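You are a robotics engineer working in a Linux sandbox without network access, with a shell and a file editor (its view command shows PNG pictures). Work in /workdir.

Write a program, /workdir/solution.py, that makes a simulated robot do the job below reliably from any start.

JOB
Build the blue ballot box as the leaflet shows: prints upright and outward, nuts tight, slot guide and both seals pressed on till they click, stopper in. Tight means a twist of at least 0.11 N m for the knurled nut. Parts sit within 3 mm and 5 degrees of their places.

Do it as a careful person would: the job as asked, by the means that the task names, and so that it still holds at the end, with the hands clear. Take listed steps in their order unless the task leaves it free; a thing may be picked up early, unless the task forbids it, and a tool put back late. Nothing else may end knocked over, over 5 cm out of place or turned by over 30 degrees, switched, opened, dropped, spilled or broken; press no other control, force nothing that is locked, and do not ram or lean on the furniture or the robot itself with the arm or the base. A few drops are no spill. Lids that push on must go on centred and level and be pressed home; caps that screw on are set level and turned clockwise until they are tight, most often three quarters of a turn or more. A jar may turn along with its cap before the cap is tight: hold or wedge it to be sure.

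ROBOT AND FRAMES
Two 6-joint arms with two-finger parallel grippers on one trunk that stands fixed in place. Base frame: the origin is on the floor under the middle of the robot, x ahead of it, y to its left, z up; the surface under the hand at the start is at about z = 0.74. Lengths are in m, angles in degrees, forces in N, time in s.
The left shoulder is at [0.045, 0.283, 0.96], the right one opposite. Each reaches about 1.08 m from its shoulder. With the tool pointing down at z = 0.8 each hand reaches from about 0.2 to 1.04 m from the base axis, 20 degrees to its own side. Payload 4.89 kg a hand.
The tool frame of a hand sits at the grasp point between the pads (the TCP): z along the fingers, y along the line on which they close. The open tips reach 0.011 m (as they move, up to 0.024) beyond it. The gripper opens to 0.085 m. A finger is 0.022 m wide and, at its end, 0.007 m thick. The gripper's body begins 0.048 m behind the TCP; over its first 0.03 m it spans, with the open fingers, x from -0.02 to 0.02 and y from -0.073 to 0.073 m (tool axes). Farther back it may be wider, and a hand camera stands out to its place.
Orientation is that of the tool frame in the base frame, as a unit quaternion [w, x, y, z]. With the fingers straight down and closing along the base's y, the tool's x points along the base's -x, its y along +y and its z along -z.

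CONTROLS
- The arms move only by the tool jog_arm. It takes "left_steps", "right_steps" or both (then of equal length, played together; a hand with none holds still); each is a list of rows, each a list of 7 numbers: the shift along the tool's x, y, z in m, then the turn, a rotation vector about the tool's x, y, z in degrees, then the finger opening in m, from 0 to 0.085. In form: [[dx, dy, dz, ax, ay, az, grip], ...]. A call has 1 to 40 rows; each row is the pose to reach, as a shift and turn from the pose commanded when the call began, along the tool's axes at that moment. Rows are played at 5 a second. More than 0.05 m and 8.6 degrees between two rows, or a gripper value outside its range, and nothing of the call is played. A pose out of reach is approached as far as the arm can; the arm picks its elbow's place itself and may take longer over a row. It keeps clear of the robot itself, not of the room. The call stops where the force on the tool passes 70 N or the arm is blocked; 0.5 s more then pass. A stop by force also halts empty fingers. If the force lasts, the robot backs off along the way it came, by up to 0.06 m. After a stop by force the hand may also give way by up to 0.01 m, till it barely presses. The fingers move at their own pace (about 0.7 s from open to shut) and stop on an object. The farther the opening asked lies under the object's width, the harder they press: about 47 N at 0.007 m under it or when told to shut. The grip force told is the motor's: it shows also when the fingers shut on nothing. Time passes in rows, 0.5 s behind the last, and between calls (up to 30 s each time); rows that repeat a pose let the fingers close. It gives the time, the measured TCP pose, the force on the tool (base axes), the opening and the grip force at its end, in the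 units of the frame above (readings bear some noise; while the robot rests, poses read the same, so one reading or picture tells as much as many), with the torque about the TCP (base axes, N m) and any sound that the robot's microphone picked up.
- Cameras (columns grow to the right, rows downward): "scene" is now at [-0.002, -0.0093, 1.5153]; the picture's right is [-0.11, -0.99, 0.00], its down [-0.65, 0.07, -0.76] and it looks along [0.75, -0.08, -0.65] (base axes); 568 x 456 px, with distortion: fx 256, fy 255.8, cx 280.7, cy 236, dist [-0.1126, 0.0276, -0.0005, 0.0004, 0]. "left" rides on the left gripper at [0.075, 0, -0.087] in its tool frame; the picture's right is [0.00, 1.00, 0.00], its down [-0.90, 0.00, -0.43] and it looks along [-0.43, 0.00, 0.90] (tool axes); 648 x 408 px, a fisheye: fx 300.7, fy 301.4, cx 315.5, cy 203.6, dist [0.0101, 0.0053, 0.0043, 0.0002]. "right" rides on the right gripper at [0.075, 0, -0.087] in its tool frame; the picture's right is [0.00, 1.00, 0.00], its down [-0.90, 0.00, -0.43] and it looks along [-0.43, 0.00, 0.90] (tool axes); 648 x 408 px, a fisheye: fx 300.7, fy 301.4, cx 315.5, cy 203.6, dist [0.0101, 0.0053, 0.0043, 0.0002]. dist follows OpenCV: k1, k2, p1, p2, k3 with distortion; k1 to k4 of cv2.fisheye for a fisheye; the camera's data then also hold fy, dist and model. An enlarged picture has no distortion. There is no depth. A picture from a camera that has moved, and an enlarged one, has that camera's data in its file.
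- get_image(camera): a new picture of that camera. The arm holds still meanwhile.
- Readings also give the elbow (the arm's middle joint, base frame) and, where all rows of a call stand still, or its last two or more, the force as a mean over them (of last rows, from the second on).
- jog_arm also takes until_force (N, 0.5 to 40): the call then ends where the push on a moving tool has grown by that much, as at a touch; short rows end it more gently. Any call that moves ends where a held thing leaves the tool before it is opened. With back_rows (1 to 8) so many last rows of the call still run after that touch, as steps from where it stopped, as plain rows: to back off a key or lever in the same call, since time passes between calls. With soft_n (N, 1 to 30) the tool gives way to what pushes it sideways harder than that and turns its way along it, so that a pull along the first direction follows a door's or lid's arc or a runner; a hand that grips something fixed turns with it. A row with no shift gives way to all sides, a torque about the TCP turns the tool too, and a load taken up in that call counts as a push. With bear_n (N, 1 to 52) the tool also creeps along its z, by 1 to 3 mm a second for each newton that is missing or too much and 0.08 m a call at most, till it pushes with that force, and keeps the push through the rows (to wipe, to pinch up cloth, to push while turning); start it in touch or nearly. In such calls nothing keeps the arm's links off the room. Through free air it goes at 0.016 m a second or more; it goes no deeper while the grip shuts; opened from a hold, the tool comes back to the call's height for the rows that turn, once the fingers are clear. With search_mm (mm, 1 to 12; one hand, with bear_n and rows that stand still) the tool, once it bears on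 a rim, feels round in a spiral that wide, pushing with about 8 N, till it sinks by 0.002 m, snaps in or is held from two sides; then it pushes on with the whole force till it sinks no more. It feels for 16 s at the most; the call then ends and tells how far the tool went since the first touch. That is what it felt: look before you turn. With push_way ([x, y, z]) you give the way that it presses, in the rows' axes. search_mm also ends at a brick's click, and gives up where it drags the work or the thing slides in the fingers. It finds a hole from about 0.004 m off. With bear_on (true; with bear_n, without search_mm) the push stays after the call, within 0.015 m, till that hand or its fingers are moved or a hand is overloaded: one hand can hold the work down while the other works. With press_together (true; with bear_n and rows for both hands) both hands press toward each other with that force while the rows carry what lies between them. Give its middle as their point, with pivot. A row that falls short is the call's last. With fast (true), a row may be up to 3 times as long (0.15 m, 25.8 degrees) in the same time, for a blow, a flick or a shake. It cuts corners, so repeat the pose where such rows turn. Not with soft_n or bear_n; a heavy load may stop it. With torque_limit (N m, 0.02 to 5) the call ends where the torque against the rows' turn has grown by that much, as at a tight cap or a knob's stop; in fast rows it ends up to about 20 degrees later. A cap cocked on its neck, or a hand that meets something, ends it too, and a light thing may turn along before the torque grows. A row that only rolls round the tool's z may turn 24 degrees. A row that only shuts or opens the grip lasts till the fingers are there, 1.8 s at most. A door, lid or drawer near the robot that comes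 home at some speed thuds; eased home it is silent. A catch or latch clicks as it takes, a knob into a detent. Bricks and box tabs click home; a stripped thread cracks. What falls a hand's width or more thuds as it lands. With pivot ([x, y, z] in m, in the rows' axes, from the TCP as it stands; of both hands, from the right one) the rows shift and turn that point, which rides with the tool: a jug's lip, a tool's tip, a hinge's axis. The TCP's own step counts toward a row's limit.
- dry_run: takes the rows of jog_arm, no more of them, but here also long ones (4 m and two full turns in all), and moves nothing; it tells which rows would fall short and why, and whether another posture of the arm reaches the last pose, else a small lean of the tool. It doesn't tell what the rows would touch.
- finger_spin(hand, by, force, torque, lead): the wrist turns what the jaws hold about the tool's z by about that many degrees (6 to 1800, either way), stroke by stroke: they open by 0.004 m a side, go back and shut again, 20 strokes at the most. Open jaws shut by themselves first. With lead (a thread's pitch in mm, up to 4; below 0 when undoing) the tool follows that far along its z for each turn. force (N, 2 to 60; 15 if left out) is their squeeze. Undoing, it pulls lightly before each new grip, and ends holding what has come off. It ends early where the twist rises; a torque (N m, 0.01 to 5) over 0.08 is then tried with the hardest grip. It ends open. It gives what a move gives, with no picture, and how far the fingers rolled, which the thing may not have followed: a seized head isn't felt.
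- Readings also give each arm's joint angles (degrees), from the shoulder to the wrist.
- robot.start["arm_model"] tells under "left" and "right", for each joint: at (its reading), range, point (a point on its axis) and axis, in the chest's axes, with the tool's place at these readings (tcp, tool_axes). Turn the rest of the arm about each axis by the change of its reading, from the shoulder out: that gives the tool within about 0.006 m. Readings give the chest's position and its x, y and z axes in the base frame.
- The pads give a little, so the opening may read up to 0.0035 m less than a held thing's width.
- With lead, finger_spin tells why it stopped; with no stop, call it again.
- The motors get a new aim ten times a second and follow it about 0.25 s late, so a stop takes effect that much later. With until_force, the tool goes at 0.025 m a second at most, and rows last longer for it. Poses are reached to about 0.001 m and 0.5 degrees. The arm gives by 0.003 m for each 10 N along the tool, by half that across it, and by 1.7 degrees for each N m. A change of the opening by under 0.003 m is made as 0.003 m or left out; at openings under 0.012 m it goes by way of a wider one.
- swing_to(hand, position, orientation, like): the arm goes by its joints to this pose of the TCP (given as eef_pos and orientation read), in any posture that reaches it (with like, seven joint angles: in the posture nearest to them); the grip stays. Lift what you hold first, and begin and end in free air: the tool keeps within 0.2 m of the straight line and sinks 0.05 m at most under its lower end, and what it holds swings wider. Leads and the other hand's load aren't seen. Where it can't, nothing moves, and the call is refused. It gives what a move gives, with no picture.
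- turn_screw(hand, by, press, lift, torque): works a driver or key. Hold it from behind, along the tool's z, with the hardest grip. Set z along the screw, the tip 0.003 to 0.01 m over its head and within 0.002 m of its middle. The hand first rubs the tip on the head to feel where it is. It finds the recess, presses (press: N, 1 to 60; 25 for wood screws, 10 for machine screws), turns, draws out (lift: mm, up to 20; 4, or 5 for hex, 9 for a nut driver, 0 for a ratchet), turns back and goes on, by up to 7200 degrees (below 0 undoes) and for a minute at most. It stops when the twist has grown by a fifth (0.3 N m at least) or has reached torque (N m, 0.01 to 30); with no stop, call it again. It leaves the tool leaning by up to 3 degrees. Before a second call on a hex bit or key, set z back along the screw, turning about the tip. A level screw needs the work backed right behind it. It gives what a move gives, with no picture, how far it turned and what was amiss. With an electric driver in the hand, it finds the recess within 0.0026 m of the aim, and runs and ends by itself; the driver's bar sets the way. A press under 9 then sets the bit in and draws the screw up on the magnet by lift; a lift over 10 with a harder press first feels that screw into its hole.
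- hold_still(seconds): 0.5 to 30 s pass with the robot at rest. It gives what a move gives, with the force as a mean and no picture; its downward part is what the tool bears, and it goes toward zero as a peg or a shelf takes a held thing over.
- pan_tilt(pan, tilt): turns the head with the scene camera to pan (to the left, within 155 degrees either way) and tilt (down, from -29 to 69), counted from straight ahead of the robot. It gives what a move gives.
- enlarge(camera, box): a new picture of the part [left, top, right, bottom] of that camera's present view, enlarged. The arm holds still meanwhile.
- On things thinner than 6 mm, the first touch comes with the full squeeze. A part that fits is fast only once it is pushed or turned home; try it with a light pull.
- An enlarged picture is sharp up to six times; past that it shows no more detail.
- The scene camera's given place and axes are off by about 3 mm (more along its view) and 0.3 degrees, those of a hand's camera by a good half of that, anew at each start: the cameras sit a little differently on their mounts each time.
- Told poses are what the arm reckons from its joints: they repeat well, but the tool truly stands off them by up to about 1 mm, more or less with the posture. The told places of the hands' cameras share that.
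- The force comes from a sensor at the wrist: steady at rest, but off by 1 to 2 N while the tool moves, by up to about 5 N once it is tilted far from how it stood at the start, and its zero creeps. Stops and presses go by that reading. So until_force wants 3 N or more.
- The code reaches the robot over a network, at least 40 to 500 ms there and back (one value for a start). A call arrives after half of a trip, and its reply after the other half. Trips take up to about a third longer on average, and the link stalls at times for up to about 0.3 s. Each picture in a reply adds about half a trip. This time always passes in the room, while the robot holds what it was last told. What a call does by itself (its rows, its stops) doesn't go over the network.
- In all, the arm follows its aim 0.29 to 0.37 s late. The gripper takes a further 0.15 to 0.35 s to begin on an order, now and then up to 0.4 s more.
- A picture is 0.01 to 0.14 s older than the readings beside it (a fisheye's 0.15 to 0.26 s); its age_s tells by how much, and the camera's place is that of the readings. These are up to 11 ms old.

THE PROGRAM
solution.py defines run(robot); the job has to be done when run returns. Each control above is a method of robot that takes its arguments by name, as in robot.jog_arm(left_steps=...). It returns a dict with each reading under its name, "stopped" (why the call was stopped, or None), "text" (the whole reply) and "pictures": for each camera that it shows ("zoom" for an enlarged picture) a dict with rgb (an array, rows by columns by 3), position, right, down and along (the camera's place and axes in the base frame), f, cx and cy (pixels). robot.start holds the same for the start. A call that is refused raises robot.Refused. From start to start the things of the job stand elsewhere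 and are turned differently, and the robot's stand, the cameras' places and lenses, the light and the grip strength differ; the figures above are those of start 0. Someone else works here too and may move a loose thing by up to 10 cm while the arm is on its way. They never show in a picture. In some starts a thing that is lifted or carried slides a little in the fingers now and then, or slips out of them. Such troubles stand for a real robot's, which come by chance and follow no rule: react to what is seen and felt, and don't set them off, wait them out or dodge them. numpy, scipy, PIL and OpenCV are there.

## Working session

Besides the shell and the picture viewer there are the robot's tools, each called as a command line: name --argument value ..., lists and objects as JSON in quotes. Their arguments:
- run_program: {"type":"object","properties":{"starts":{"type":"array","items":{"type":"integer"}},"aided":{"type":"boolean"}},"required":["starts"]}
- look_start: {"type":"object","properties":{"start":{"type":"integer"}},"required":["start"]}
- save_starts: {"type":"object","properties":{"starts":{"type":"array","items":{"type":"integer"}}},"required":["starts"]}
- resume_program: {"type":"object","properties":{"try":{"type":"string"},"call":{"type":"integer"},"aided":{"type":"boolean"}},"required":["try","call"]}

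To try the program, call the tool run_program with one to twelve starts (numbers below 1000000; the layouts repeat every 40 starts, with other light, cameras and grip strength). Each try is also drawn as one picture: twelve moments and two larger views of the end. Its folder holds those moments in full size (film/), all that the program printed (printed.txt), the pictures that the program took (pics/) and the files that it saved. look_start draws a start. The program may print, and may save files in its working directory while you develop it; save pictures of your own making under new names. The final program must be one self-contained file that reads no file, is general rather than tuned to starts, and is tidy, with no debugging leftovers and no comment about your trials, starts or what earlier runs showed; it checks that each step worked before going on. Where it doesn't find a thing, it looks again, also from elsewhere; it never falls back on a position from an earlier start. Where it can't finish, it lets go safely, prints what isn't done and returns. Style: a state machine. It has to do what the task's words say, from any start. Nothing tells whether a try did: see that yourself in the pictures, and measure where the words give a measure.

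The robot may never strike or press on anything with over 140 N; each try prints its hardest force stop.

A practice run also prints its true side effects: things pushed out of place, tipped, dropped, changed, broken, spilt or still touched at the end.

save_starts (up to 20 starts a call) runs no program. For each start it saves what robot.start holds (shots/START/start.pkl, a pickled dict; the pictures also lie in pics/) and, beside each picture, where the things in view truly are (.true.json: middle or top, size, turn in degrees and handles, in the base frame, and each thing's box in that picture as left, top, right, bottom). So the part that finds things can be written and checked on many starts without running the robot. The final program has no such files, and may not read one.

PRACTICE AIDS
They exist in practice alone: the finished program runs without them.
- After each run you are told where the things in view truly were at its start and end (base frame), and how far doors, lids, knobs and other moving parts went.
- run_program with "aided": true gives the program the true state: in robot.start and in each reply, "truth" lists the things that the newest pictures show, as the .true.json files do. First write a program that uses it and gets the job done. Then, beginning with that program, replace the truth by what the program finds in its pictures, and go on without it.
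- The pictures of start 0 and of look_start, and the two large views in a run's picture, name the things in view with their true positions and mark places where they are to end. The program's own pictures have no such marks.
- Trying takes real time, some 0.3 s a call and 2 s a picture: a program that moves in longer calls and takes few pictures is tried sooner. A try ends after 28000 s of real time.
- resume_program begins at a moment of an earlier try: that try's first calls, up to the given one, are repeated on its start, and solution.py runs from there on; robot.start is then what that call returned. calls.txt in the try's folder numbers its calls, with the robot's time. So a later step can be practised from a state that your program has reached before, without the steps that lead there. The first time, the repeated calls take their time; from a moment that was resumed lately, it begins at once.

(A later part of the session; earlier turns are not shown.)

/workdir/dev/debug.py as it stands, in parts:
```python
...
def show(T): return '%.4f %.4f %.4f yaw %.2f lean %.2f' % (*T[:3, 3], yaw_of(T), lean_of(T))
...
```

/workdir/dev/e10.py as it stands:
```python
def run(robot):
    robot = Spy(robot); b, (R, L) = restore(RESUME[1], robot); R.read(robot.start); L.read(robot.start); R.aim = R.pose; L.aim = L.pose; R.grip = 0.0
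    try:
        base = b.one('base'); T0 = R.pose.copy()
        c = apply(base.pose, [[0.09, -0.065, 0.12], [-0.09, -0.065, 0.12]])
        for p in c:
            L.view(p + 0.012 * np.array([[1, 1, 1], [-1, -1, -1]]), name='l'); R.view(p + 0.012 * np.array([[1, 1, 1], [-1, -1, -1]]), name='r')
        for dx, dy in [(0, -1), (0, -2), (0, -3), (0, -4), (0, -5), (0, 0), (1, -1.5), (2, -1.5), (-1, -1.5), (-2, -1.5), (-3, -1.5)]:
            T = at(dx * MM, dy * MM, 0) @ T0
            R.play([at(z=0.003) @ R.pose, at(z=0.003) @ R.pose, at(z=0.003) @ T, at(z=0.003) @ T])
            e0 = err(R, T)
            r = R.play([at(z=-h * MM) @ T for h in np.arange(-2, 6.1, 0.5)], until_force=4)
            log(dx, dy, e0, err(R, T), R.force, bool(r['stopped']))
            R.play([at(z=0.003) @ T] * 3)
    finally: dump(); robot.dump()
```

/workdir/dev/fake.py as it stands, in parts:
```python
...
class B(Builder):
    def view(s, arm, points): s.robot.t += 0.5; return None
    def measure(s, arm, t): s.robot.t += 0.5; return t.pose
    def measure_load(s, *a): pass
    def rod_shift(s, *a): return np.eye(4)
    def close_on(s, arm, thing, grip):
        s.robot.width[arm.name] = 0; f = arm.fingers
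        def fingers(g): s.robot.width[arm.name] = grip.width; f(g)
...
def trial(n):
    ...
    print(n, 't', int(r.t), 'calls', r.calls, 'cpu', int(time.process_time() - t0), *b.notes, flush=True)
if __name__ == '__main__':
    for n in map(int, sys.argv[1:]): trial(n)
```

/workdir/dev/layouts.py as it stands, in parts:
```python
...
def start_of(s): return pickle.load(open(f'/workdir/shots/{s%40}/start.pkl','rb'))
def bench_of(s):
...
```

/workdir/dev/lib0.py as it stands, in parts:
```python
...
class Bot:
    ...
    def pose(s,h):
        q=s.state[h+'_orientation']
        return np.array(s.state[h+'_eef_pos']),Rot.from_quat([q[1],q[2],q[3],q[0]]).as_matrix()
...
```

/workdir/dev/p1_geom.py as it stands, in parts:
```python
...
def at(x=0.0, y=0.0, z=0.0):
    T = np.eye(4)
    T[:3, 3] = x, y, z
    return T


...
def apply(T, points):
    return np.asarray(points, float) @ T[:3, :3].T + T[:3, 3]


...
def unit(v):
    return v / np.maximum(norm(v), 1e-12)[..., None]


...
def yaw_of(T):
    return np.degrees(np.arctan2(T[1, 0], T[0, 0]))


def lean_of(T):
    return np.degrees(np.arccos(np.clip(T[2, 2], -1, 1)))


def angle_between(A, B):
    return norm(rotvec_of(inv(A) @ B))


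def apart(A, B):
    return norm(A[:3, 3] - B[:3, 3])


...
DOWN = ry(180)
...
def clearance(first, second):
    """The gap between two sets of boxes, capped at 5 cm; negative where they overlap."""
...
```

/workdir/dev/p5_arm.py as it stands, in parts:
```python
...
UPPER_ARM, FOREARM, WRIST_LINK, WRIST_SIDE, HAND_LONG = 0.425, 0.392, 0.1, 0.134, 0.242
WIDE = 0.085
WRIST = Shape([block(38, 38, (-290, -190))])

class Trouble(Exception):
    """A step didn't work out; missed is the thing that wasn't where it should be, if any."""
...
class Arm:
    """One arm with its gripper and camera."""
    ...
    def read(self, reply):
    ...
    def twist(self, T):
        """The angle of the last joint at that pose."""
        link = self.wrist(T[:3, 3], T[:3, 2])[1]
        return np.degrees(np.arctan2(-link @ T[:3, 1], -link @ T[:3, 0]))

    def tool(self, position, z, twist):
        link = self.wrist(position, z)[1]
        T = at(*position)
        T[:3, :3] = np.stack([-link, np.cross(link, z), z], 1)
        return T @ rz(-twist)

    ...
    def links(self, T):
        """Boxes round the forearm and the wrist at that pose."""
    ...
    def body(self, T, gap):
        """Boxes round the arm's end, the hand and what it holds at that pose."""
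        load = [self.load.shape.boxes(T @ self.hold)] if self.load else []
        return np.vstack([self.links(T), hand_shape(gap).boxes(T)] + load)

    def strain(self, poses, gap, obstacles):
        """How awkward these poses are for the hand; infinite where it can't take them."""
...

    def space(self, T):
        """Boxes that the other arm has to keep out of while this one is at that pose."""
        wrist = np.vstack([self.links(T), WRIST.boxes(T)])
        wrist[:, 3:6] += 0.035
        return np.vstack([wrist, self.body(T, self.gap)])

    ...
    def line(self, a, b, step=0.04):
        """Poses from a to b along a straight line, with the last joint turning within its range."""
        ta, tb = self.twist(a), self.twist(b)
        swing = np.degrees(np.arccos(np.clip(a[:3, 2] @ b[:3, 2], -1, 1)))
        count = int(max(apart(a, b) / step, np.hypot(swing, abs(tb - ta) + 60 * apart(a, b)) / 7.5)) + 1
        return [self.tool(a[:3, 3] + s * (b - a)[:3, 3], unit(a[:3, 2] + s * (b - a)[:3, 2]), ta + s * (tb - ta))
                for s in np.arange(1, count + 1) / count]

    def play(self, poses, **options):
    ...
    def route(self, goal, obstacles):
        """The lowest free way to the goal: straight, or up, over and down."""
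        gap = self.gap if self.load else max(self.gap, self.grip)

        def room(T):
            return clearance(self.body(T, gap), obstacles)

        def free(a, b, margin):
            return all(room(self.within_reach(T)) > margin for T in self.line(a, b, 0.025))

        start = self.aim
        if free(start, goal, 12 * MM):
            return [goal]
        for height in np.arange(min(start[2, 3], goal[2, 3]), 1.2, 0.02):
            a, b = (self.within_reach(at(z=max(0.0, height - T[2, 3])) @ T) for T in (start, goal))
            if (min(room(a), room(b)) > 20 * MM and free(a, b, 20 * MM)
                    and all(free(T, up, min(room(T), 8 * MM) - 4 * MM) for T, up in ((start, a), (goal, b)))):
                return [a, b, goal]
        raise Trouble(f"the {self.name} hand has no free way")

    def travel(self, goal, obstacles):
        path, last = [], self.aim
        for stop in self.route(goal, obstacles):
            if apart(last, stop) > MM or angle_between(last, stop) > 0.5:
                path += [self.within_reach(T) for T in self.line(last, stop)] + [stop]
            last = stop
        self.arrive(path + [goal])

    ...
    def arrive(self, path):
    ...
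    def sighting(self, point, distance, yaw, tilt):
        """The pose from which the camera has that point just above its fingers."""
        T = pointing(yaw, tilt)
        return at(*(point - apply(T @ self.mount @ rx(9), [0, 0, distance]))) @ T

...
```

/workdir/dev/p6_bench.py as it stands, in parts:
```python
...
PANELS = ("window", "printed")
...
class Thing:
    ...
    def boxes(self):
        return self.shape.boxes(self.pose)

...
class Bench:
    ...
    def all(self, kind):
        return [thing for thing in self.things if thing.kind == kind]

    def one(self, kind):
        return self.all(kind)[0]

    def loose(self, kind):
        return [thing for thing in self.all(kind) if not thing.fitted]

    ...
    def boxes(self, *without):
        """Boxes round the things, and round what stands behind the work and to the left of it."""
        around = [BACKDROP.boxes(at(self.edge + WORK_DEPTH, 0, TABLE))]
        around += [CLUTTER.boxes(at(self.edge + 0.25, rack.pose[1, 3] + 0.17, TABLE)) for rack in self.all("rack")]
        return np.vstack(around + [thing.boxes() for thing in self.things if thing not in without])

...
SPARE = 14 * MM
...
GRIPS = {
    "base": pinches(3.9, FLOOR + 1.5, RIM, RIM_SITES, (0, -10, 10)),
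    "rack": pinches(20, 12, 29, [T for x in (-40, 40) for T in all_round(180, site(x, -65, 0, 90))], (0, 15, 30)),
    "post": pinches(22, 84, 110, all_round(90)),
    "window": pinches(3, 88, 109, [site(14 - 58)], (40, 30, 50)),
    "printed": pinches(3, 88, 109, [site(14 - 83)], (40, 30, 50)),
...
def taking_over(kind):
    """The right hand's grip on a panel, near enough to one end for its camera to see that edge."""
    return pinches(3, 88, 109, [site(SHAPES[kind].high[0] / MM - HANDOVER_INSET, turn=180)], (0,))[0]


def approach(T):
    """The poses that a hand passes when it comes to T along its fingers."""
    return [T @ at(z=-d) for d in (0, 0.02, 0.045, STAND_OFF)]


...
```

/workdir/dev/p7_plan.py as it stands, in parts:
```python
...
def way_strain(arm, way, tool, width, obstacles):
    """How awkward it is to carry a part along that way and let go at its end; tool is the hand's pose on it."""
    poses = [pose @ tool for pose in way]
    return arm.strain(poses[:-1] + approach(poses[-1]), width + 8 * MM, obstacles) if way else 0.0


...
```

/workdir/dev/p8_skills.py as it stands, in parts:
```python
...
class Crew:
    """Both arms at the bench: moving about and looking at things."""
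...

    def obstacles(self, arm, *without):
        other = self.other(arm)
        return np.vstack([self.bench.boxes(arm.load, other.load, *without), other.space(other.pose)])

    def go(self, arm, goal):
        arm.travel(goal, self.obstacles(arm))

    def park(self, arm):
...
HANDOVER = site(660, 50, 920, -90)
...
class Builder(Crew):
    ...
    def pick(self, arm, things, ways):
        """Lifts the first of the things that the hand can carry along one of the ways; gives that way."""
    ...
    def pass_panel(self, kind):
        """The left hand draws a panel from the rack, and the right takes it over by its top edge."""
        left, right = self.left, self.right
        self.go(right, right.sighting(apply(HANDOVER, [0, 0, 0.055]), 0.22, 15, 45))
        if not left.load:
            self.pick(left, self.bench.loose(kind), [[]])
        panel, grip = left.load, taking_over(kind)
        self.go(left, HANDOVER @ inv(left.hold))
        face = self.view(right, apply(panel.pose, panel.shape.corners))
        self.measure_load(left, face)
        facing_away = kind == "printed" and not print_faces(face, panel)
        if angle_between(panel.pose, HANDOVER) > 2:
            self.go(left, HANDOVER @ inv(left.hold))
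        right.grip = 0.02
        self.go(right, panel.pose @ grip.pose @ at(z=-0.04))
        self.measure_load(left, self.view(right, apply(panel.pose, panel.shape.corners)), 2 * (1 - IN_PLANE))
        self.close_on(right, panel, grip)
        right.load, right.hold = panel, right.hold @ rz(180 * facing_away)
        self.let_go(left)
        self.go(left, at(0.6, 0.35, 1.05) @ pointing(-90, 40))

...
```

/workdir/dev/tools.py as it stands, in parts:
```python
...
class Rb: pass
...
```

```bash
cd /workdir && cat dev/layouts.py dev/debug.py dev/resume.sh dev/tools.py /tmp/h.py; ls runs | tail -5; ls runs/$(ls runs | tail -1)
```

```text
exec(open('/workdir/dev/tools.py').read())
KINDS={'ballot box base':'base','ballot box top plate':'top','corner post':'post','knurled nut':'nut','printed panel':'printed','red seal':'seal','slot guide':'guide','slot stopper':'stopper','window panel':'window'}
def start_of(s): return pickle.load(open(f'/workdir/shots/{s%40}/start.pkl','rb'))
def bench_of(s):
    b=Bench(); b.edge=0.58; T=things(s)
    for t in sorted(T,key=lambda t:t['centre'][0]):
        k=KINDS[t['name']]; P=at(t['centre'][0],t['centre'][1],t['foot_top_z'][0])@rz(t['yaw'])
        if k=='stopper' and t['tilt']>45: P=at(*t['centre'][:2],TABLE+0.009)@rz(t['yaw'])@rx(90)@at(z=-0.014)
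        if k=='stopper' and 0.745<t['foot_top_z'][0]: b.add(k,P,b.add('stand',at(z=-0.007)@P))
        else: b.add(k,P)
    pans=b.all('window')+b.all('printed'); c=np.mean([p.pose[:3,3] for p in pans],0)
    rack=b.add('rack',at(c[0],c[1],TABLE)@rz(yaw_of(pans[0].pose)))
    for p,sl in zip(pans,RACK_SLOTS): p.carrier=rack; p.pose=rack.pose@sl
    f=np.array([p.pose[:3,3] for p in b.all('post')]); w=np.linalg.svd(f-f.mean(0))[2][0]
    h=b.add('holder',at(*f.mean(0)[:2],TABLE)@rz(np.degrees(np.arctan2(w[1],w[0]))))
    for p in b.all('post'): p.carrier=h
    return b


# ---- development only
import pickle, time
WALL = {}; T0 = time.time()
LOG = []
_view = Arm.view
def _logged(self, points, *a, name=None, **k):
    v = _view(self, points, *a, **k)
    LOG.append(dict(name=name, hand=self.name, tool=self.pose.copy(), gap=self.gap, camera=v.camera.copy(), fix=self.mount_error.copy(),
                    f=v.f, cx=v.centre[0], cy=v.centre[1], jpg=cv2.imencode('.png', v.rgb.astype(np.uint8))[1]))
    v.index = len(LOG) - 1
    return v
Arm.view = _logged
def dump(): pickle.dump(LOG, open('log.pkl', 'wb'))
def show(T): return '%.4f %.4f %.4f yaw %.2f lean %.2f' % (*T[:3, 3], yaw_of(T), lean_of(T))
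def err(arm, goal):
    return np.round(np.concatenate([(arm.pose - goal)[:3, 3] * 1000, rotvec_of(arm.pose @ inv(goal))]), 2)
np.set_printoptions(precision=4, suppress=True, linewidth=200)

def log(*a): print(*a, flush=True)
class Spy:
    """Counts calls and keeps every reply's text."""
    def __init__(s, robot, n=0): s.r, s.n, s.Refused, s.start, s.texts = robot, n, robot.Refused, robot.start, []
    def __getattr__(s, name):
        def call(**k):
            t = time.time(); r = getattr(s.r, name)(**k); WALL[name] = WALL.get(name, 0) + time.time() - t
            if name != 'dry_run': s.n += 1
            s.texts.append('%d %s %s\n%s\n' % (s.n, name, {a: b for a, b in k.items() if not a.endswith('steps')}, r['text']))
            return r
        return call
    def dump(s): open('texts.txt', 'w').write('\n'.join(s.texts))
def state_of(bench, arms, n):
    T = bench.things; ix = lambda t: None if t is None else T.index(t)
    return dict(n=n, edge=bench.edge, things=[dict(t.__dict__, shape=None, carrier=ix(t.carrier)) for t in T],
                arms=[dict(a.__dict__, robot=None, load=ix(a.load), lens=dict(a.lens, rgb=np.zeros(a.lens['rgb'].shape, np.uint8))) for a in arms])
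def checkpoint(name, bench, arms, spy):
    import zlib
    open('cp_%s.bin' % name, 'wb').write(zlib.compress(pickle.dumps(state_of(bench, arms, spy.n))))
    log('== checkpoint', name, 'call', spy.n, 'wall %d cpu %d' % (time.time() - T0, time.process_time()), {k: int(v) for k, v in WALL.items()})
def restore(blob, spy):
    import zlib, base64
    S = pickle.loads(zlib.decompress(base64.b64decode(blob))); b = Bench(); b.edge = S['edge']; spy.n = S['n']
    for d in S['things']:
        t = b.add(d['kind'], d['pose']); t.__dict__.update(d, shape=t.shape)
    for t in b.things: t.carrier = None if t.carrier is None else b.things[t.carrier]
    arms = []
    for d in S['arms']:
        a = Arm.__new__(Arm); a.__dict__.update(d, robot=spy, load=None if d['load'] is None else b.things[d['load']]); arms.append(a)
    return b, arms
RESUME = None
#!/bin/sh
# usage: resume.sh run name  -> appends the checkpoint to solution.py
cd /workdir; f=$(ls runs/$1*/cp_$2.bin | head -1); echo "RESUME = ('$2', '$(base64 -w0 $f)')" >> solution.py; grep -h "checkpoint $2 " $(dirname $f)/printed.txt
import pickle,sys,numpy as np,cv2,time
np.set_printoptions(precision=4,suppress=True,linewidth=200)
import glob
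for f in sorted(glob.glob('/workdir/dev/p[0-9]_*.py')): exec(compile(open(f).read(),f,'exec'))
def load(run,name='log.pkl'): return pickle.load(open(glob.glob(f'/workdir/runs/{run}*/{name}')[0],'rb'))
def told(p):
    T=np.eye(4); R=np.stack([p['right'],p['down'],p['along']],1); u,s,v=np.linalg.svd(R); T[:3,:3]=u@v; T[:3,3]=p['position']; return T
def draw(view,items,gain=1.4,scale=1,crop=None,pad=25):
    im=np.clip(view.rgb[...,::-1]*gain,0,255).astype(np.uint8)
    uvs=[view.project(apply(T,outline(view,s,T,[(a,b) for a,b in items if b is not T],spacing=6.0/scale)[0])) for s,T in items]
    o=np.zeros(2)
    if crop and len(np.vstack(uvs)):
        a=np.vstack(uvs); o=np.maximum(a.min(0)-pad,0).astype(int); h=(a.max(0)+pad).astype(int); im=im[o[1]:h[1],o[0]:h[0]]
    im=cv2.resize(im,None,fx=scale,fy=scale,interpolation=cv2.INTER_CUBIC)
    for uv in uvs:
        for u,v in (uv-o+0.5)*scale-0.5: cv2.circle(im,(int(u*16),int(v*16)),12,(0,255,0),-1,cv2.LINE_AA,4)
    return im
def show(T): return '%.4f %.4f %.4f yaw %.2f lean %.2f'%(*T[:3,3],yaw_of(T),lean_of(T))
sys.path.insert(0,'/workdir/dev')
from mont import mont
from kin import things
def view_of(e,fix=None):
    cam=e['camera'] if fix is None else e['tool']@fix@inv(e['fix'])@inv(e['tool'])@e['camera']
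    v=View(dict(rgb=cv2.imdecode(e['jpg'],1),f=e['f'],cx=e['cx'],cy=e['cy']),cam); v.screens=[(hand_shape(e['gap']),e['tool'])]; v.tool=e['tool']; return v
def truth(s,name):
    return [at(t['centre'][0],t['centre'][1],t['foot_top_z'][0])@rz(t['yaw']) for t in things(s) if name in t['name']]
def fit_dims(views,make,q0,pose,spread,reach=(6,5,3,2),qs=2.0,screens=()):
    from scipy.optimize import least_squares
    from scipy.spatial import cKDTree
    names=list(q0); q=np.array([q0[k] for k in names],float); spread=np.array(spread,float)
    mk=lambda q: make(**dict(zip(names,q)))
    P0=pose; pose,sh=locate(views,mk(q),pose,spread,screens); q00=q.copy()
    ds=np.zeros((len(views),3))
    for span in reach:
        G=[]
        for v,d in zip(views,ds):
            T=at(*d*MM)@pose; pts,ways=outline(v,mk(q),T,screens); uv,n=across(v,T,pts,ways); o=edge_offsets(v,uv,n,span); ok=np.isfinite(o)
            G.append((uv[ok]+n[ok]*o[ok,None],n[ok],uv[ok]))
        def res(x):
            s=mk(x[:len(q)]); P=pose@nudge(x[len(q):len(q)+6]*spread); r=[(x[:len(q)]-q00)/qs]
            off=inv(P0)@P; r.append(np.r_[off[:3,3],rotvec_of(off)]/spread)
            D=x[len(q)+6:].reshape(-1,3); r.append(D.ravel()/0.15)
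            for v,(g,n,u0),d in zip(views,G,D):
                T=at(*d*MM)@P; eye=apply(inv(T),v.eye); pieces=[k.edges(eye) for k in s.solids]+[(l[:-1],l[1:]) for l in s.lines]
                a,b=(v.project(apply(T,np.vstack(p))) for p in zip(*pieces)); e=b-a; ln=norm(e)+1e-9; e=e/ln[:,None]
                t=np.clip(((u0[:,None]-a)*e).sum(2),0,ln); foot=a+e*t[...,None]; dist=norm(u0[:,None]-foot)+20*np.abs(n@e.T); k=dist.argmin(1)
                m=e[k][:,::-1]*[1,-1]; m*=np.sign((m*n).sum(1))[:,None]; z=((a[k]-g)*m).sum(1)/(0.25*span); r.append(0.5*np.sign(z)*np.sqrt(np.log1p(z*z)))
            return np.concatenate(r)
        o=least_squares(res,np.r_[q,np.zeros(6),ds.ravel()],diff_step=None,x_scale=1.0,jac=lambda x:(lambda r0:np.stack([(res(x+0.02*d)-r0)/0.02 for d in np.eye(len(x))],1))(res(x)),max_nfev=8)
        q=o.x[:len(q)]; pose=pose@nudge(o.x[len(q):len(q)+6]*spread); ds=o.x[len(q)+6:].reshape(-1,3)
    print({k:round(float(x),2) for k,x in zip(names,q)},show(pose),'shares',[round(refine([v],mk(q),at(*d*MM)@pose,[1e-4]*3+[.01]*3,screens,2)[1],2) for v,d in zip(views,ds)],ds.round(2).tolist())
    return [draw(v,[(mk(q),at(*d*MM)@pose)],crop=True) for v,d in zip(views,ds)]
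class Rb: pass
def fixes(L,s):
    Rb.start=pickle.load(open(f'/workdir/shots/{s%40}/start.pkl','rb')); fix={}
    for e in L[:2]:
        a=Arm(Rb,e['hand']); a.pose=e['tool']; a.view=lambda p,e=e: view_of(e); a.calibrate(); fix[e['hand']]=a.mount_error
    return fix
exec(open('/workdir/dev/tools.py').read())
def pic(i,**k):
    e=L[i]; v=view_of(e); return draw(v,[(SHAPES[n],P) for n,P in e.get('items',[])],**k)
def raw(i,g=1.3): return np.clip(view_of(L[i]).rgb[...,::-1]*g,0,255).astype(np.uint8)
016_start36
017_start36
018_start36
019_start36
020_start36
calls.txt
cp_guide.bin
cp_seal.bin
film
film.png
log.pkl
pics
printed.txt
solution.py
texts.txt
```

```bash
cd /workdir && export OMP_NUM_THREADS=1 && cat > /tmp/f1.py <<'E'
import sys
sys.argv=['x']
src=open('/workdir/dev/fake.py').read().replace("if __name__ == '__main__':","if 0:")
exec(src)
_route=Arm.route
def route(s,goal,obs):
    try: return _route(s,goal,obs)
    except Trouble:
        traceback.print_stack(limit=5)
        gap = s.gap if s.load else max(s.gap, s.grip)
        print(s.name,'from',show(s.aim),clearance(s.body(s.aim,gap),obs),'to',show(goal),clearance(s.body(goal,gap),obs))
        o=s.robot.arms['left' if s.name=='right' else 'right']; print('other',show(o.pose))
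        for T in (s.aim,goal):
            b=s.body(T,gap); M=np.array([[clearance(x[None],y[None]) for y in obs] for x in b]); i,j=np.unravel_index(M.argmin(),M.shape); print(i,len(b),j,len(obs),M.min(),obs[j][:6])
        raise SystemExit
Arm.route=route
trial(36)
E
python3 /tmp/f1.py
```

```text
left from 0.6600 0.1330 1.0950 yaw 90.00 lean 150.00 -0.022841388927521813 to 0.6000 0.3500 1.0500 yaw 90.00 lean 140.00 0.05
other 0.6600 0.0470 1.0327 yaw -90.00 lean 180.00
14 15 44 62 -0.022841388927521813 [0.6158 0.0237 1.2747 0.135  0.085  0.085 ]
0 15 0 62 0.05 [1.2563 0.     0.915  0.15   0.9    0.125 ]  File "/workdir/dev/p8_skills.py", line 328, in fit
    self.pass_panel(seat.kind)
  File "/workdir/dev/p8_skills.py", line 267, in pass_panel
    self.go(left, at(0.6, 0.35, 1.05) @ pointing(-90, 40))
  File "/workdir/dev/p8_skills.py", line 40, in go
    arm.travel(goal, self.obstacles(arm))
  File "/workdir/dev/p5_arm.py", line 166, in travel
    for stop in self.route(goal, obstacles):
  File "/tmp/f1.py", line 9, in route
    traceback.print_stack(limit=5)
```

```bash
cd /workdir && export OMP_NUM_THREADS=1 && cat > /tmp/f2.py <<'E'
exec(open('/workdir/dev/layouts.py').read())
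Rb.start=start_of(36); L=Arm(Rb,'left'); R=Arm(Rb,'right')
for kind in PANELS:
  for g in GRIPS[kind]:
    Tl=HANDOVER@g.pose; Tr=HANDOVER@taking_over(kind).pose
    out=[]
    for dl,dr in((0,0.04),(0,0),(0.03,0),(0.07,0)):
        a=L.body(Tl@at(z=-dl),0.003 if dl==0 else 0.013); b=R.body(Tr@at(z=-dr),0.02 if dr else 0.003)
        out.append(round(clearance(a,b)*1000,1))
    print(kind,round(lean_of(g.pose@DOWN)),out,round(L.twist(Tl)),round(R.twist(Tr)))
E
python3 /tmp/f2.py; grep -n "HANDOVER\|def pass_panel" -A0 dev/e9.py dev/e10.py dev/e11.py dev/e12.py | head
```

```text
window 40 [18.7, 5.5, 24.7, 38.0] -86 62
window 30 [-0.2, -12.5, 7.0, 24.2] -83 62
window 50 [27.3, 13.9, 31.8, 49.4] -90 62
printed 40 [50.0, 50.0, 50.0, 50.0] -89 64
printed 30 [43.1, 37.5, 50.0, 50.0] -85 64
printed 50 [50.0, 50.0, 50.0, 50.0] -93 64
```

```bash
cd /workdir && export OMP_NUM_THREADS=1 && python3 - <<'E'
import re
def sub(f,a,b,n=1):
    s=open(f).read(); assert s.count(a)>=1,(f,a); open(f,'w').write(s.replace(a,b) if n==0 else s.replace(a,b,n))
sub('dev/p6_bench.py','(40, 30, 50)','(40, 50)',0)
sub('dev/p5_arm.py','''    def space(self, T):
        """Boxes that the other arm has to keep out of while this one is at that pose."""
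        wrist = np.vstack([self.links(T), WRIST.boxes(T)])
        wrist[:, 3:6] += 0.035
''','''    def space(self, T, berth=BERTH):
        """Boxes that the other arm has to keep out of while this one is at that pose."""
        wrist = np.vstack([self.links(T), WRIST.boxes(T)])
        wrist[:, 3:6] += berth
''')
sub('dev/p5_arm.py','WIDE = 0.085\n','WIDE, BERTH = 0.085, 0.035\n')
sub('dev/p5_arm.py','''        """The lowest free way to the goal: straight, or up, over and down."""''','''        """The stops of the lowest free way to the goal: straight, or up, over and down; None if there is none."""''')
sub('dev/p5_arm.py','''        raise Trouble(f"the {self.name} hand has no free way")

    def travel(self, goal, obstacles):
        path, last = [], self.aim
        for stop in self.route(goal, obstacles):
''','''        return None

    def travel(self, stops):
        path, last = [], self.aim
        for stop in stops:
''')
sub('dev/p5_arm.py','self.arrive(path + [goal])','self.arrive(path + [last])')
sub('dev/p8_skills.py','''    def obstacles(self, arm, *without):
        other = self.other(arm)
        return np.vstack([self.bench.boxes(arm.load, other.load, *without), other.space(other.pose)])

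    def go(self, arm, goal):
        arm.travel(goal, self.obstacles(arm))
''','''    def obstacles(self, arm, *without, berth=BERTH):
        other = self.other(arm)
        return np.vstack([self.bench.boxes(arm.load, other.load, *without), other.space(other.pose, berth)])

    def go(self, arm, goal):
        stops = arm.route(goal, self.obstacles(arm)) or arm.route(goal, self.obstacles(arm, berth=0.0))
        if not stops:
            raise Trouble(f"the {arm.name} hand has no free way")
        arm.travel(stops)
''')
E
python3 dev/fake.py 36 0 1 2
```

```text
PANELS: the right hand has no free way
PANELS: the right hand has no free way
PANELS: the right hand has no free way
PANELS: the right hand has no free way
PANELS: the right hand has no free way
PANELS: the right hand has no free way
Not done: 1 x printed, 1 x top, 4 x nut, 2 x seal, 1 x guide, 1 x stopper
36 t 402 calls 140 cpu 2 ASIDE:nut nut20 ASIDE:nut post40 post40 post20 post30
PANELS: the right hand has no free way
PANELS: the right hand has no free way
PANELS: the right hand has no free way
PANELS: the right hand has no free way
PANELS: the right hand has no free way
PANELS: the right hand has no free way
Not done: 1 x printed, 1 x top, 4 x nut, 2 x seal, 1 x guide, 1 x stopper
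0 t 396 calls 138 cpu 4 ASIDE:nut SLIDE:base(-120,-24,0) base10 post40 post40 post10 post20
1 t 220 calls 78 cpu 4 ASIDE:seal SLIDE:base(-72,-36,0) base10 post40 post40 post10 post10
PANELS: the right hand has no free way
PANELS: the right hand has no free way
PANELS: the right hand has no free way
PANELS: the right hand has no free way
PANELS: the right hand has no free way
PANELS: the right hand has no free way
Not done: 2 x printed, 1 x top, 4 x nut, 2 x seal, 1 x guide, 1 x stopper
2 t 320 calls 108 cpu 2 SLIDE:base(-48,0,0) base10 post40 post40 post10Traceback (most recent call last):
  File "/workdir/dev/fake.py", line 68, in trial
    try: job.run()
         ~~~~~~~^^
  File "/workdir/dev/p9_job.py", line 25, in run
    self.state = self.step()
                 ~~~~~~~~~^^
  File "/workdir/dev/p9_job.py", line 31, in step
    return handlers.get(self.state, self.fit_next)()
           ~~~~~~~~~~~~~~~~~~~~~~~~~~~~~~~~~~~~~~~^^
  File "/workdir/dev/p9_job.py", line 79, in fit_next
    self.builder.fit(seat)
    ~~~~~~~~~~~~~~~~^^^^^^
  File "/workdir/dev/p8_skills.py", line 331, in fit
    self.pass_panel(seat.kind)
    ~~~~~~~~~~~~~~~^^^^^^^^^^^
  File "/workdir/dev/p8_skills.py", line 256, in pass_panel
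    self.pick(left, self.bench.loose(kind), [[]])
    ~~~~~~~~~^^^^^^^^^^^^^^^^^^^^^^^^^^^^^^^^^^^^
  File "/workdir/dev/p8_skills.py", line 198, in pick
    self.take(arm, thing, choice[0])
    ~~~~~~~~~^^^^^^^^^^^^^^^^^^^^^^^
  File "/workdir/dev/p8_skills.py", line 175, in take
    self.go(arm, thing.pose @ grip.pose @ at(z=-STAND_OFF))
    ~~~~~~~^^^^^^^^^^^^^^^^^^^^^^^^^^^^^^^^^^^^^^^^^^^^^^^^
  File "/workdir/dev/p8_skills.py", line 43, in go
    arm.travel(stops)
    ~~~~~~~~~~^^^^^^^
  File "/workdir/dev/p5_arm.py", line 170, in travel
    self.arrive(path + [last])
    ~~~~~~~~~~~^^^^^^^^^^^^^^^
  File "/workdir/dev/p5_arm.py", line 177, in arrive
    stopped = self.play(path)["stopped"]
              ~~~~~~~~~^^^^^^
  File "/workdir/dev/p5_arm.py", line 135, in play
    reply = self.read(self.robot.jog_arm(**{self.name + "_steps": rows}, **options))
                      ~~~~~~~~~~~~~~~~~~^^^^^^^^^^^^^^^^^^^^^^^^^^^^^^^^^^^^^^^^^^^
  File "/workdir/dev/fake.py", line 21, in jog_arm
    assert norm(d[:3, 3]) <= 0.05 and (norm(rv) <= 8.6 or (norm(rv[:2]) < 0.01 and abs(rv[2]) <= 24)), (d[:3, 3], rv)
           ^^^^^^^^^^^^^^^^^^^^^^^^^^^^^^^^^^^^^^^^^^^^^^^^^^^^^^^^^^^^^^^^^^^^^^^^^^^^^^^^^^^^^^^^^^
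AssertionError: (array([-0.0284, -0.0247,  0.0096]), array([ 2.6718, -0.1451,  8.2175]))
```

```bash
cd /workdir && export OMP_NUM_THREADS=1 && python3 - <<'E'
def sub(f,a,b,n=1):
    s=open(f).read(); assert s.count(a)>=1,(f,a); open(f,'w').write(s.replace(a,b) if n==0 else s.replace(a,b,n))
sub('dev/p5_arm.py','''        swing = np.degrees(np.arccos(np.clip(a[:3, 2] @ b[:3, 2], -1, 1)))
        count = int(max(apart(a, b) / step, np.hypot(swing, abs(tb - ta) + 60 * apart(a, b)) / 7.5)) + 1
        return [self.tool(a[:3, 3] + s * (b - a)[:3, 3], unit(a[:3, 2] + s * (b - a)[:3, 2]), ta + s * (tb - ta))
                for s in np.arange(1, count + 1) / count]
''','''        for count in itertools.count(int(max(apart(a, b) / step, angle_between(a, b) / 8)) + 1):
            poses = [self.tool(a[:3, 3] + s * (b - a)[:3, 3], unit(a[:3, 2] + s * (b - a)[:3, 2]), ta + s * (tb - ta))
                     for s in np.arange(1, count + 1) / count]
            if count > 80 or max(map(angle_between, [a] + poses, poses)) < 8:
                return poses
''')
E
cat > /tmp/f1.py <<'E'
import sys
n=int(sys.argv[1])
src=open('/workdir/dev/fake.py').read().replace("if __name__ == '__main__':","if 0:")
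exec(src)
_go=Crew.go
def go(c,s,goal):
    try: return _go(c,s,goal)
    except Trouble:
        traceback.print_stack(limit=4); obs=c.obstacles(s,berth=0)
        gap = s.gap if s.load else max(s.gap, s.grip)
        print(s.name,'from',show(s.aim),clearance(s.body(s.aim,gap),obs),'to',show(goal),clearance(s.body(goal,gap),obs))
        o=s.robot.arms['left' if s.name=='right' else 'right']; print('other',show(o.pose))
        for T in (s.aim,goal):
            b=s.body(T,gap); M=np.array([[clearance(x[None],y[None]) for y in obs] for x in b]); i,j=np.unravel_index(M.argmin(),M.shape); print(i,len(b),j,len(obs),M.min(),obs[j][:6])
        raise SystemExit
Crew.go=go
_bg=best_grip
def best_grip(arm,thing,ways,here,there):
    r=_bg(arm,thing,ways,here,there)
    if thing.kind=='post' and len(sys.argv)>2:
        for g in GRIPS['post']:
            T=thing.pose@g.pose
            print(round(lean_of(g.pose@DOWN)),round(yaw_of(T)),np.round([g.cost,arm.strain(approach(T)+[at(z=0.045)@T],g.width+SPARE,here)]+[way_strain(arm,w,g.pose,g.width,there) for w in ways],2))
        print('->',round(lean_of(r[0].pose@DOWN)))
    return r
trial(n)
E
python3 /tmp/f1.py 36 v 2>&1 | head -120
```

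```text
  File "/workdir/dev/p9_job.py", line 79, in fit_next
    self.builder.fit(seat)
  File "/workdir/dev/p8_skills.py", line 331, in fit
    self.pass_panel(seat.kind)
  File "/workdir/dev/p8_skills.py", line 254, in pass_panel
    self.go(right, right.sighting(apply(HANDOVER, [0, 0, 0.055]), 0.22, 15, 45))
  File "/tmp/f1.py", line 9, in go
    traceback.print_stack(limit=4); obs=c.obstacles(s,berth=0)
0 95 [0.   0.28  inf  inf  inf  inf]
0 -175 [0.   0.44  inf  inf  inf  inf]
0 -85 [0.   0.17  inf  inf  inf  inf]
0 5 [0.   0.77  inf  inf  inf  inf]
10 95 [0.33  inf  inf  inf  inf  inf]
10 -175 [0.33 0.49  inf  inf  inf  inf]
10 -85 [0.33 0.18  inf  inf  inf  inf]
10 5 [0.33  inf  inf  inf  inf  inf]
20 95 [0.67  inf  inf  inf  inf  inf]
20 -175 [0.67 0.57  inf  inf  inf  inf]
20 -85 [0.67 0.18  inf  inf  inf  inf]
20 5 [0.67  inf  inf  inf  inf  inf]
30 95 [ 1. inf inf inf inf inf]
30 -175 [1.   0.71  inf  inf  inf  inf]
30 -85 [1.   0.19  inf  inf  inf  inf]
30 5 [ 1. inf inf inf inf inf]
40 95 [1.33  inf 2.31  inf 1.6   inf]
40 -175 [1.33 0.91  inf 1.6   inf 2.31]
40 -85 [1.33 0.62 1.6   inf 2.31  inf]
40 5 [1.33  inf  inf 2.31  inf 1.6 ]
-> 40
0 95 [ 0. inf inf inf inf inf]
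0 -175 [ 0. inf inf inf inf inf]
0 -85 [ 0. inf inf inf inf inf]
0 5 [ 0. inf inf inf inf inf]
10 95 [0.33  inf  inf  inf  inf  inf]
10 -175 [0.33 0.48  inf  inf  inf  inf]
10 -85 [0.33 0.17  inf  inf  inf  inf]
10 5 [0.33  inf  inf  inf  inf  inf]
20 95 [0.67  inf  inf  inf  inf  inf]
20 -175 [0.67 0.55  inf  inf  inf  inf]
20 -85 [0.67 0.17  inf  inf  inf  inf]
20 5 [0.67  inf  inf  inf  inf  inf]
30 95 [ 1. inf inf inf inf inf]
30 -175 [1.   0.67  inf  inf  inf  inf]
30 -85 [1.   0.18  inf  inf  inf  inf]
30 5 [ 1. inf inf inf inf inf]
40 95 [1.33  inf 2.45 1.4  1.55  inf]
40 -175 [1.33 0.86 1.4  1.55  inf 2.45]
40 -85 [1.33 0.44 1.55  inf 2.45 1.4 ]
40 5 [1.33  inf  inf 2.45 1.4  1.55]
-> 40
0 95 [ 0. inf inf inf inf inf]
0 -175 [ 0. inf inf inf inf inf]
0 -85 [ 0. inf inf inf inf inf]
0 5 [ 0. inf inf inf inf inf]
10 95 [0.33  inf  inf 0.7  1.21  inf]
10 -175 [0.33 1.16 0.7  1.21  inf  inf]
10 -85 [0.33  inf 1.21  inf  inf 0.7 ]
10 5 [0.33  inf  inf  inf 0.7  1.21]
20 95 [0.67  inf  inf 1.08 0.85  inf]
20 -175 [0.67 0.56 1.08 0.85  inf  inf]
20 -85 [0.67 0.16 0.85  inf  inf 1.08]
20 5 [0.67  inf  inf  inf 1.08 0.85]
30 95 [1.    inf  inf  inf 0.85  inf]
30 -175 [1.   0.68  inf 0.85  inf  inf]
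30 -85 [1.   0.17 0.85  inf  inf  inf]
30 5 [1.    inf  inf  inf  inf 0.85]
40 95 [1.33  inf  inf  inf 0.86  inf]
40 -175 [1.33 0.87  inf 0.86  inf  inf]
40 -85 [1.33 0.33 0.86  inf  inf  inf]
40 5 [1.33  inf  inf  inf  inf 0.86]
-> 20
0 95 [0.    inf 0.94 0.71 0.9   inf]
0 -175 [0.    inf 0.71 0.9   inf 0.94]
0 -85 [0.    inf 0.9   inf 0.94 0.71]
0 5 [0.    inf  inf 0.94 0.71 0.9 ]
10 95 [0.33  inf 0.91 0.67 0.87  inf]
10 -175 [0.33  inf 0.67 0.87  inf 0.91]
10 -85 [0.33  inf 0.87  inf 0.91 0.67]
10 5 [0.33  inf  inf 0.91 0.67 0.87]
20 95 [0.67  inf 0.92 0.67 0.88  inf]
20 -175 [0.67  inf 0.67 0.88  inf 0.92]
20 -85 [0.67  inf 0.88  inf 0.92 0.67]
20 5 [0.67  inf  inf 0.92 0.67 0.88]
30 95 [1.    inf 0.93 0.67 0.89  inf]
30 -175 [1.   0.09 0.67 0.89  inf 0.93]
30 -85 [1.   0.37 0.89  inf 0.93 0.67]
30 5 [1.    inf  inf 0.93 0.67 0.89]
40 95 [1.33  inf 0.95 0.67 0.91  inf]
40 -175 [1.33 0.08 0.67 0.91  inf 0.95]
40 -85 [1.33 0.16 0.91  inf 0.95 0.67]
40 5 [1.33  inf  inf 0.95 0.67 0.91]
-> 30
right from 0.7160 -0.1370 0.9327 yaw -90.00 lean 180.00 0.04791241364614962 to 0.5839 0.0304 1.0702 yaw -165.00 lean 135.00 -0.11549277340749986
other 0.4821 -0.0679 1.0556 yaw 170.00 lean 135.00
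3 15 10 62 0.04791241364614962 [ 0.716 -0.199  0.805  0.011  0.011  0.055]
2 15 59 62 -0.11549277340749986 [ 0.3463 -0.044   1.1935  0.038   0.038   0.095 ]
```

```bash
cd /workdir && export OMP_NUM_THREADS=1 && cat > dev/sub.py <<'E'
def sub(f,a,b,n=1):
    f='/workdir/dev/'+f; s=open(f).read(); assert s.count(a)>=1,(f,a); assert n==0 or s.count(a)==1,('many',f,a); open(f,'w').write(s.replace(a,b))
E
python3 - <<'E'
exec(open('/workdir/dev/sub.py').read())
sub('p8_skills.py','''        self.go(right, right.sighting(apply(HANDOVER, [0, 0, 0.055]), 0.22, 15, 45))
        if not left.load:
            self.pick(left, self.bench.loose(kind), [[]])
''','''        if not left.load:
            self.pick(left, self.bench.loose(kind), [[]])
        self.go(right, right.sighting(apply(HANDOVER, [0, 0, 0.055]), 0.22, 15, 45))
''')
E
(python3 dev/fake.py $(seq 0 2 39) > /tmp/fa.txt 2>&1 &  python3 dev/fake.py $(seq 1 2 39) > /tmp/fb.txt 2>&1; wait); cat /tmp/fa.txt /tmp/fb.txt | uniq -c | cut -c1-220
```

```text
      1 The ballot box is built.
      1 0 t 1138 calls 349 cpu 7 ASIDE:nut SLIDE:base(-120,-24,0) base10 post40 post40 post10 post20 nut10 nut30 seal30
      1 TOP: the right hand has no free way
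      1 The ballot box is built.
      1 2 t 1115 calls 339 cpu 5 SLIDE:base(-48,0,0) base10 post40 post40 post10 top24
      6 RACK: the left hand can't get at the rack
      1 Not done: 2 x window, 2 x printed, 1 x top, 4 x nut, 2 x seal, 1 x guide, 1 x stopper
      1 4 t 235 calls 83 cpu 3 ASIDE:nut ASIDE:guide SLIDE:base(-72,-12,0) base10 post40 post40 post10 SLIDE:rack(0,0,5) SLIDE:rack(0,0,5) SLIDE:rack(0,0,5) SLIDE:rack(0,0,5) SLIDE:rack(0,0,5) SLIDE:rack(0,0,5)
      1 The ballot box is built.
      1 6 t 1137 calls 347 cpu 5 ASIDE:guide SLIDE:base(-24,-24,0) base10 post40 post40 post10 post20 seal20
      1 The ballot box is built.
      1 8 t 1101 calls 333 cpu 4 post40 post40 post10 post10 seal10
      6 RACK: the left hand can't get at the rack
      1 Not done: 2 x window, 2 x printed, 1 x top, 4 x nut, 2 x seal, 1 x guide, 1 x stopper
      1 10 t 222 calls 78 cpu 2 nut20 ASIDE:nut ASIDE:nut post40 post40 post10 SLIDE:rack(0,0,5) SLIDE:rack(0,0,5) SLIDE:rack(0,0,5) SLIDE:rack(0,0,5) SLIDE:rack(0,0,5) SLIDE:rack(0,0,5)
      1 TOP: the right hand has no free way
      1 The ballot box is built.
      1 12 t 1100 calls 337 cpu 4 post40 post40 nut20
      1 The ballot box is built.
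      1 14 t 1132 calls 346 cpu 6 nut20 ASIDE:nut SLIDE:base(-12,0,0) base10 post40 post40 post10 nut20 nut10 nut30
      1 TOP: the right hand has no free way
      1 The ballot box is built.
      1 16 t 1112 calls 339 cpu 6 SLIDE:base(-48,0,25) base10 post40 post40 post10 top38 nut10 nut20 nut30
      1 TOP: the right hand has no free way
      1 The ballot box is built.
      1 18 t 1141 calls 355 cpu 6 ASIDE:nut ASIDE:guide SLIDE:base(-60,-36,0) base10 post40 post40 top24 nut10 seal10
      1 The ballot box is built.
      1 20 t 1127 calls 349 cpu 6 nut20 ASIDE:nut SLIDE:base(-60,12,-5) base10 post40 post40 post10 post20 nut20 guide10
      1 The ballot box is built.
      1 22 t 1134 calls 348 cpu 5 ASIDE:nut SLIDE:base(-12,0,0) base10 post40 post40 post10 post10 seal30
      1 The ballot box is built.
      1 24 t 1169 calls 360 cpu 29 ASIDE:nut ASIDE:seal SLIDE:base(-60,-84,-45) base10 post40 post40 post10 nut10 nut30 nut10
      1 The ballot box is built.
      1 26 t 1167 calls 360 cpu 10 ASIDE:nut ASIDE:nut SLIDE:base(-132,-12,5) base10 post40 post40 post10 post20 top12 nut20 nut10
      1 TOP: the right hand has no free way
      1 The ballot box is built.
      1 28 t 1107 calls 340 cpu 5 SLIDE:base(-48,-60,-15) base10 post40 post40 top20 nut20 nut20
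      1 The ballot box is built.
      1 30 t 1131 calls 348 cpu 5 nut10 ASIDE:nut SLIDE:base(-72,-36,0) base10 post40 post40 post10 nut10 nut20
      1 The ballot box is built.
      1 32 t 1120 calls 338 cpu 5 SLIDE:base(-48,-60,0) base10 post40 post40 post10 top12 nut30 nut10 seal20
      1 The ballot box is built.
      1 34 t 1095 calls 333 cpu 4 post40 post40 nut20 nut10
      6 STOPPER: the right hand can't get at the stopper
      1 Not done: 1 x stopper
      1 36 t 1111 calls 340 cpu 5 ASIDE:nut nut20 ASIDE:nut post40 post40 post20 post30 nut30
      1 The ballot box is built.
      1 38 t 1115 calls 339 cpu 5 SLIDE:base(-36,-36,-15) base10 post40 post40 nut30 seal10 stopper45
      1 The ballot box is built.
      1 1 t 1144 calls 351 cpu 7 ASIDE:seal SLIDE:base(-72,-36,0) base10 post40 post40 post10 post10 top12 nut30 nut20 nut20
      1 The ballot box is built.
      1 3 t 1114 calls 338 cpu 5 SLIDE:base(-12,-12,5) base10 post40 post40 post10 nut10 nut10
      6 NUTS: the right hand can't get at the nut
      1 Not done: 1 x nut, 2 x seal, 1 x guide, 1 x stopper
      1 5 t 821 calls 245 cpu 4 post40 post40 nut10
      1 TOP: the right hand has no free way
      1 The ballot box is built.
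      1 7 t 1141 calls 348 cpu 8 ASIDE:guide SLIDE:base(-72,-84,5) base10 post40 post40 post10 nut30 nut30 seal10
      1 TOP: the right hand has no free way
      1 The ballot box is built.
      1 9 t 1142 calls 352 cpu 6 ASIDE:guide SLIDE:base(-24,-36,0) base10 post40 post40 post10 top12 nut30
      6 RACK: the left hand can't get at the rack
      1 Not done: 2 x window, 2 x printed, 1 x top, 4 x nut, 2 x seal, 1 x guide, 1 x stopper
      1 11 t 174 calls 59 cpu 1 post40 post40 post10 SLIDE:rack(0,0,20) SLIDE:rack(0,0,20) SLIDE:rack(0,0,20) SLIDE:rack(0,0,20) SLIDE:rack(0,0,20) SLIDE:rack(0,0,20)
      1 The ballot box is built.
      1 13 t 1111 calls 340 cpu 5 SLIDE:base(-24,0,15) base10 post40 post40 seal20
      1 The ballot box is built.
      1 15 t 1113 calls 339 cpu 5 SLIDE:base(-24,-12,0) base10 post40 post40 nut10 nut20
      1 The ballot box is built.
      1 17 t 1096 calls 335 cpu 4 post40 post40 post10
      1 The ballot box is built.
      1 19 t 1129 calls 346 cpu 5 nut20 ASIDE:nut SLIDE:base(-12,-24,0) base10 post40 post40 post10 post20 nut30 nut10
      1 The ballot box is built.
      1 21 t 1145 calls 351 cpu 6 SLIDE:base(-24,0,0) base10 guide40 ASIDE:guide post40 post40 post10 post30 nut10 seal20
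      1 TOP: the right hand has no free way
      1 The ballot box is built.
      1 23 t 1093 calls 333 cpu 4 post40 post40 post10 top10 nut10
      1 TOP: the right hand has no free way
      1 The ballot box is built.
      1 25 t 1091 calls 331 cpu 4 post40 post40 top10 nut20 nut20 guide10
      6 RACK: the left hand can't get at the rack
      1 Not done: 2 x window, 2 x printed, 1 x top, 4 x nut, 2 x seal, 1 x guide, 1 x stopper
      1 27 t 212 calls 74 cpu 3 ASIDE:nut SLIDE:base(-84,-12,5) base10 post40 post40 post10 SLIDE:rack(0,0,15) SLIDE:rack(0,0,15) SLIDE:rack(0,0,15) SLIDE:rack(0,0,15) SLIDE:rack(0,0,15) SLIDE:rack(0,0,15)
      6 RACK: the left hand can't get at the rack
      1 Not done: 2 x window, 2 x printed, 1 x top, 4 x nut, 2 x seal, 1 x guide, 1 x stopper
      1 29 t 246 calls 87 cpu 8 ASIDE:nut ASIDE:guide SLIDE:base(-120,-24,-15) base10 post40 post40 SLIDE:rack(-7,0,15) SLIDE:rack(-7,0,15) SLIDE:rack(-7,0,15) SLIDE:rack(-7,0,15) SLIDE:rack(-7,0,15) SLIDE:rack(-7,0,15)
      1 The ballot box is built.
      1 31 t 1099 calls 336 cpu 6 SLIDE:base(-12,-12,-25) base10 post40 post40 post10 nut30 nut20
      6 RACK: the left hand can't get at the rack
      1 Not done: 2 x window, 2 x printed, 1 x top, 4 x nut, 2 x seal, 1 x guide, 1 x stopper
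      1 33 t 219 calls 76 cpu 3 ASIDE:nut SLIDE:base(-60,-24,0) base10 post40 post40 post10 post20 SLIDE:rack(0,0,5) SLIDE:rack(0,0,5) SLIDE:rack(0,0,5) SLIDE:rack(0,0,5) SLIDE:rack(0,0,5) SLIDE:rack(0,0,5)
      1 The ballot box is built.
      1 35 t 1155 calls 357 cpu 9 ASIDE:nut guide30 ASIDE:guide SLIDE:base(-72,-36,15) base10 post40 post40 post10 nut10 nut10 nut10
      6 PANELS: the left hand can't get at the printed
      1 Not done: 1 x printed, 1 x top, 4 x nut, 2 x seal, 1 x guide, 1 x stopper
      1 37 t 370 calls 128 cpu 2 SLIDE:base(-72,-36,0) base10 post40 post40 post10
      6 RACK: the left hand can't get at the rack
      1 Not done: 2 x window, 2 x printed, 1 x top, 4 x nut, 2 x seal, 1 x guide, 1 x stopper
      1 39 t 192 calls 67 cpu 2 SLIDE:base(-120,0,-5) base10 post40 post40 post10 post20 SLIDE:rack(0,0,15) SLIDE:rack(0,0,15) SLIDE:rack(0,0,15) SLIDE:rack(0,0,15) SLIDE:rack(0,0,15) SLIDE:rack(0,0,15)
```

```bash
cd /workdir && export OMP_NUM_THREADS=1 && cat > /tmp/f3.py <<'E'
exec(open('/workdir/dev/layouts.py').read())
for n in (4,10,11,27,29,33,37,39,1,36):
    b=bench_of(n); print(n,'rack',show(b.one('rack').pose),'far',show(b.all('printed')[-1].pose),'base',show(b.one('base').pose), 'stopper', show(b.one('stopper').pose))
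E
python3 /tmp/f3.py; ls shots/39/pics
```

```text
4 rack 0.8400 0.1455 0.7400 yaw -109.00 lean 0.00 far 0.8911 0.1279 0.7480 yaw -109.00 lean 0.00 base 0.8730 -0.1250 0.7400 yaw -82.00 lean 0.00 stopper 0.8060 -0.4290 0.7400 yaw -66.00 lean 0.00
10 rack 0.8775 0.0708 0.7400 yaw -99.00 lean 0.00 far 0.9308 0.0623 0.7480 yaw -99.00 lean 0.00 base 0.8090 -0.1840 0.7400 yaw -60.00 lean 0.00 stopper 0.7040 -0.7050 0.7400 yaw 62.00 lean 0.00
11 rack 0.8548 0.0095 0.7400 yaw -117.00 lean 0.00 far 0.9029 -0.0150 0.7480 yaw -117.00 lean 0.00 base 0.8290 -0.2570 0.7400 yaw 85.00 lean 0.00 stopper 0.6720 -0.6580 0.7400 yaw -55.00 lean 0.00
27 rack 0.8858 0.1735 0.7400 yaw -108.00 lean 0.00 far 0.9371 0.1568 0.7480 yaw -108.00 lean 0.00 base 0.8660 -0.1310 0.7400 yaw -114.00 lean 0.00 stopper 0.7450 -0.3310 0.7400 yaw -137.00 lean 0.00
29 rack 0.8845 0.1823 0.7400 yaw -111.00 lean 0.00 far 0.9349 0.1629 0.7480 yaw -111.00 lean 0.00 base 0.8760 -0.0650 0.7400 yaw -175.00 lean 0.00 stopper 0.7130 -0.3350 0.7400 yaw 163.00 lean 0.00
33 rack 0.9470 0.1250 0.7400 yaw -87.00 lean 0.00 far 1.0009 0.1278 0.7480 yaw -87.00 lean 0.00 base 0.8810 -0.1590 0.7400 yaw -77.00 lean 0.00 stopper 0.6970 -0.5270 0.7400 yaw 94.00 lean 0.00
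37 rack 0.8620 0.1225 0.7400 yaw -101.00 lean 0.00 far 0.9150 0.1122 0.7480 yaw -101.00 lean 0.00 base 0.8680 -0.1540 0.7400 yaw 49.00 lean 0.00 stopper 0.7550 -0.5320 0.7470 yaw -86.00 lean 0.00
39 rack 0.8627 0.1625 0.7400 yaw -113.00 lean 0.00 far 0.9125 0.1414 0.7480 yaw -113.00 lean 0.00 base 0.8500 -0.0450 0.7400 yaw 1.00 lean 0.00 stopper 0.7710 -0.6750 0.7400 yaw -74.00 lean 0.00
1 rack 0.9000 0.0590 0.7400 yaw -91.00 lean 0.00 far 0.9540 0.0581 0.7480 yaw -91.00 lean 0.00 base 0.8780 -0.1810 0.7400 yaw 65.00 lean 0.00 stopper 0.7100 -0.6670 0.7400 yaw 71.00 lean 0.00
36 rack 0.8900 0.1393 0.7400 yaw -87.00 lean 0.00 far 0.9439 0.1421 0.7480 yaw -87.00 lean 0.00 base 0.7810 -0.1090 0.7400 yaw -90.00 lean 0.00 stopper 0.6881 -0.6197 0.7490 yaw 97.00 lean 90.00
000_left.json
000_left.png
000_left.true.json
000_right.json
000_right.png
000_right.true.json
000_scene.json
000_scene.png
000_scene.true.json
```

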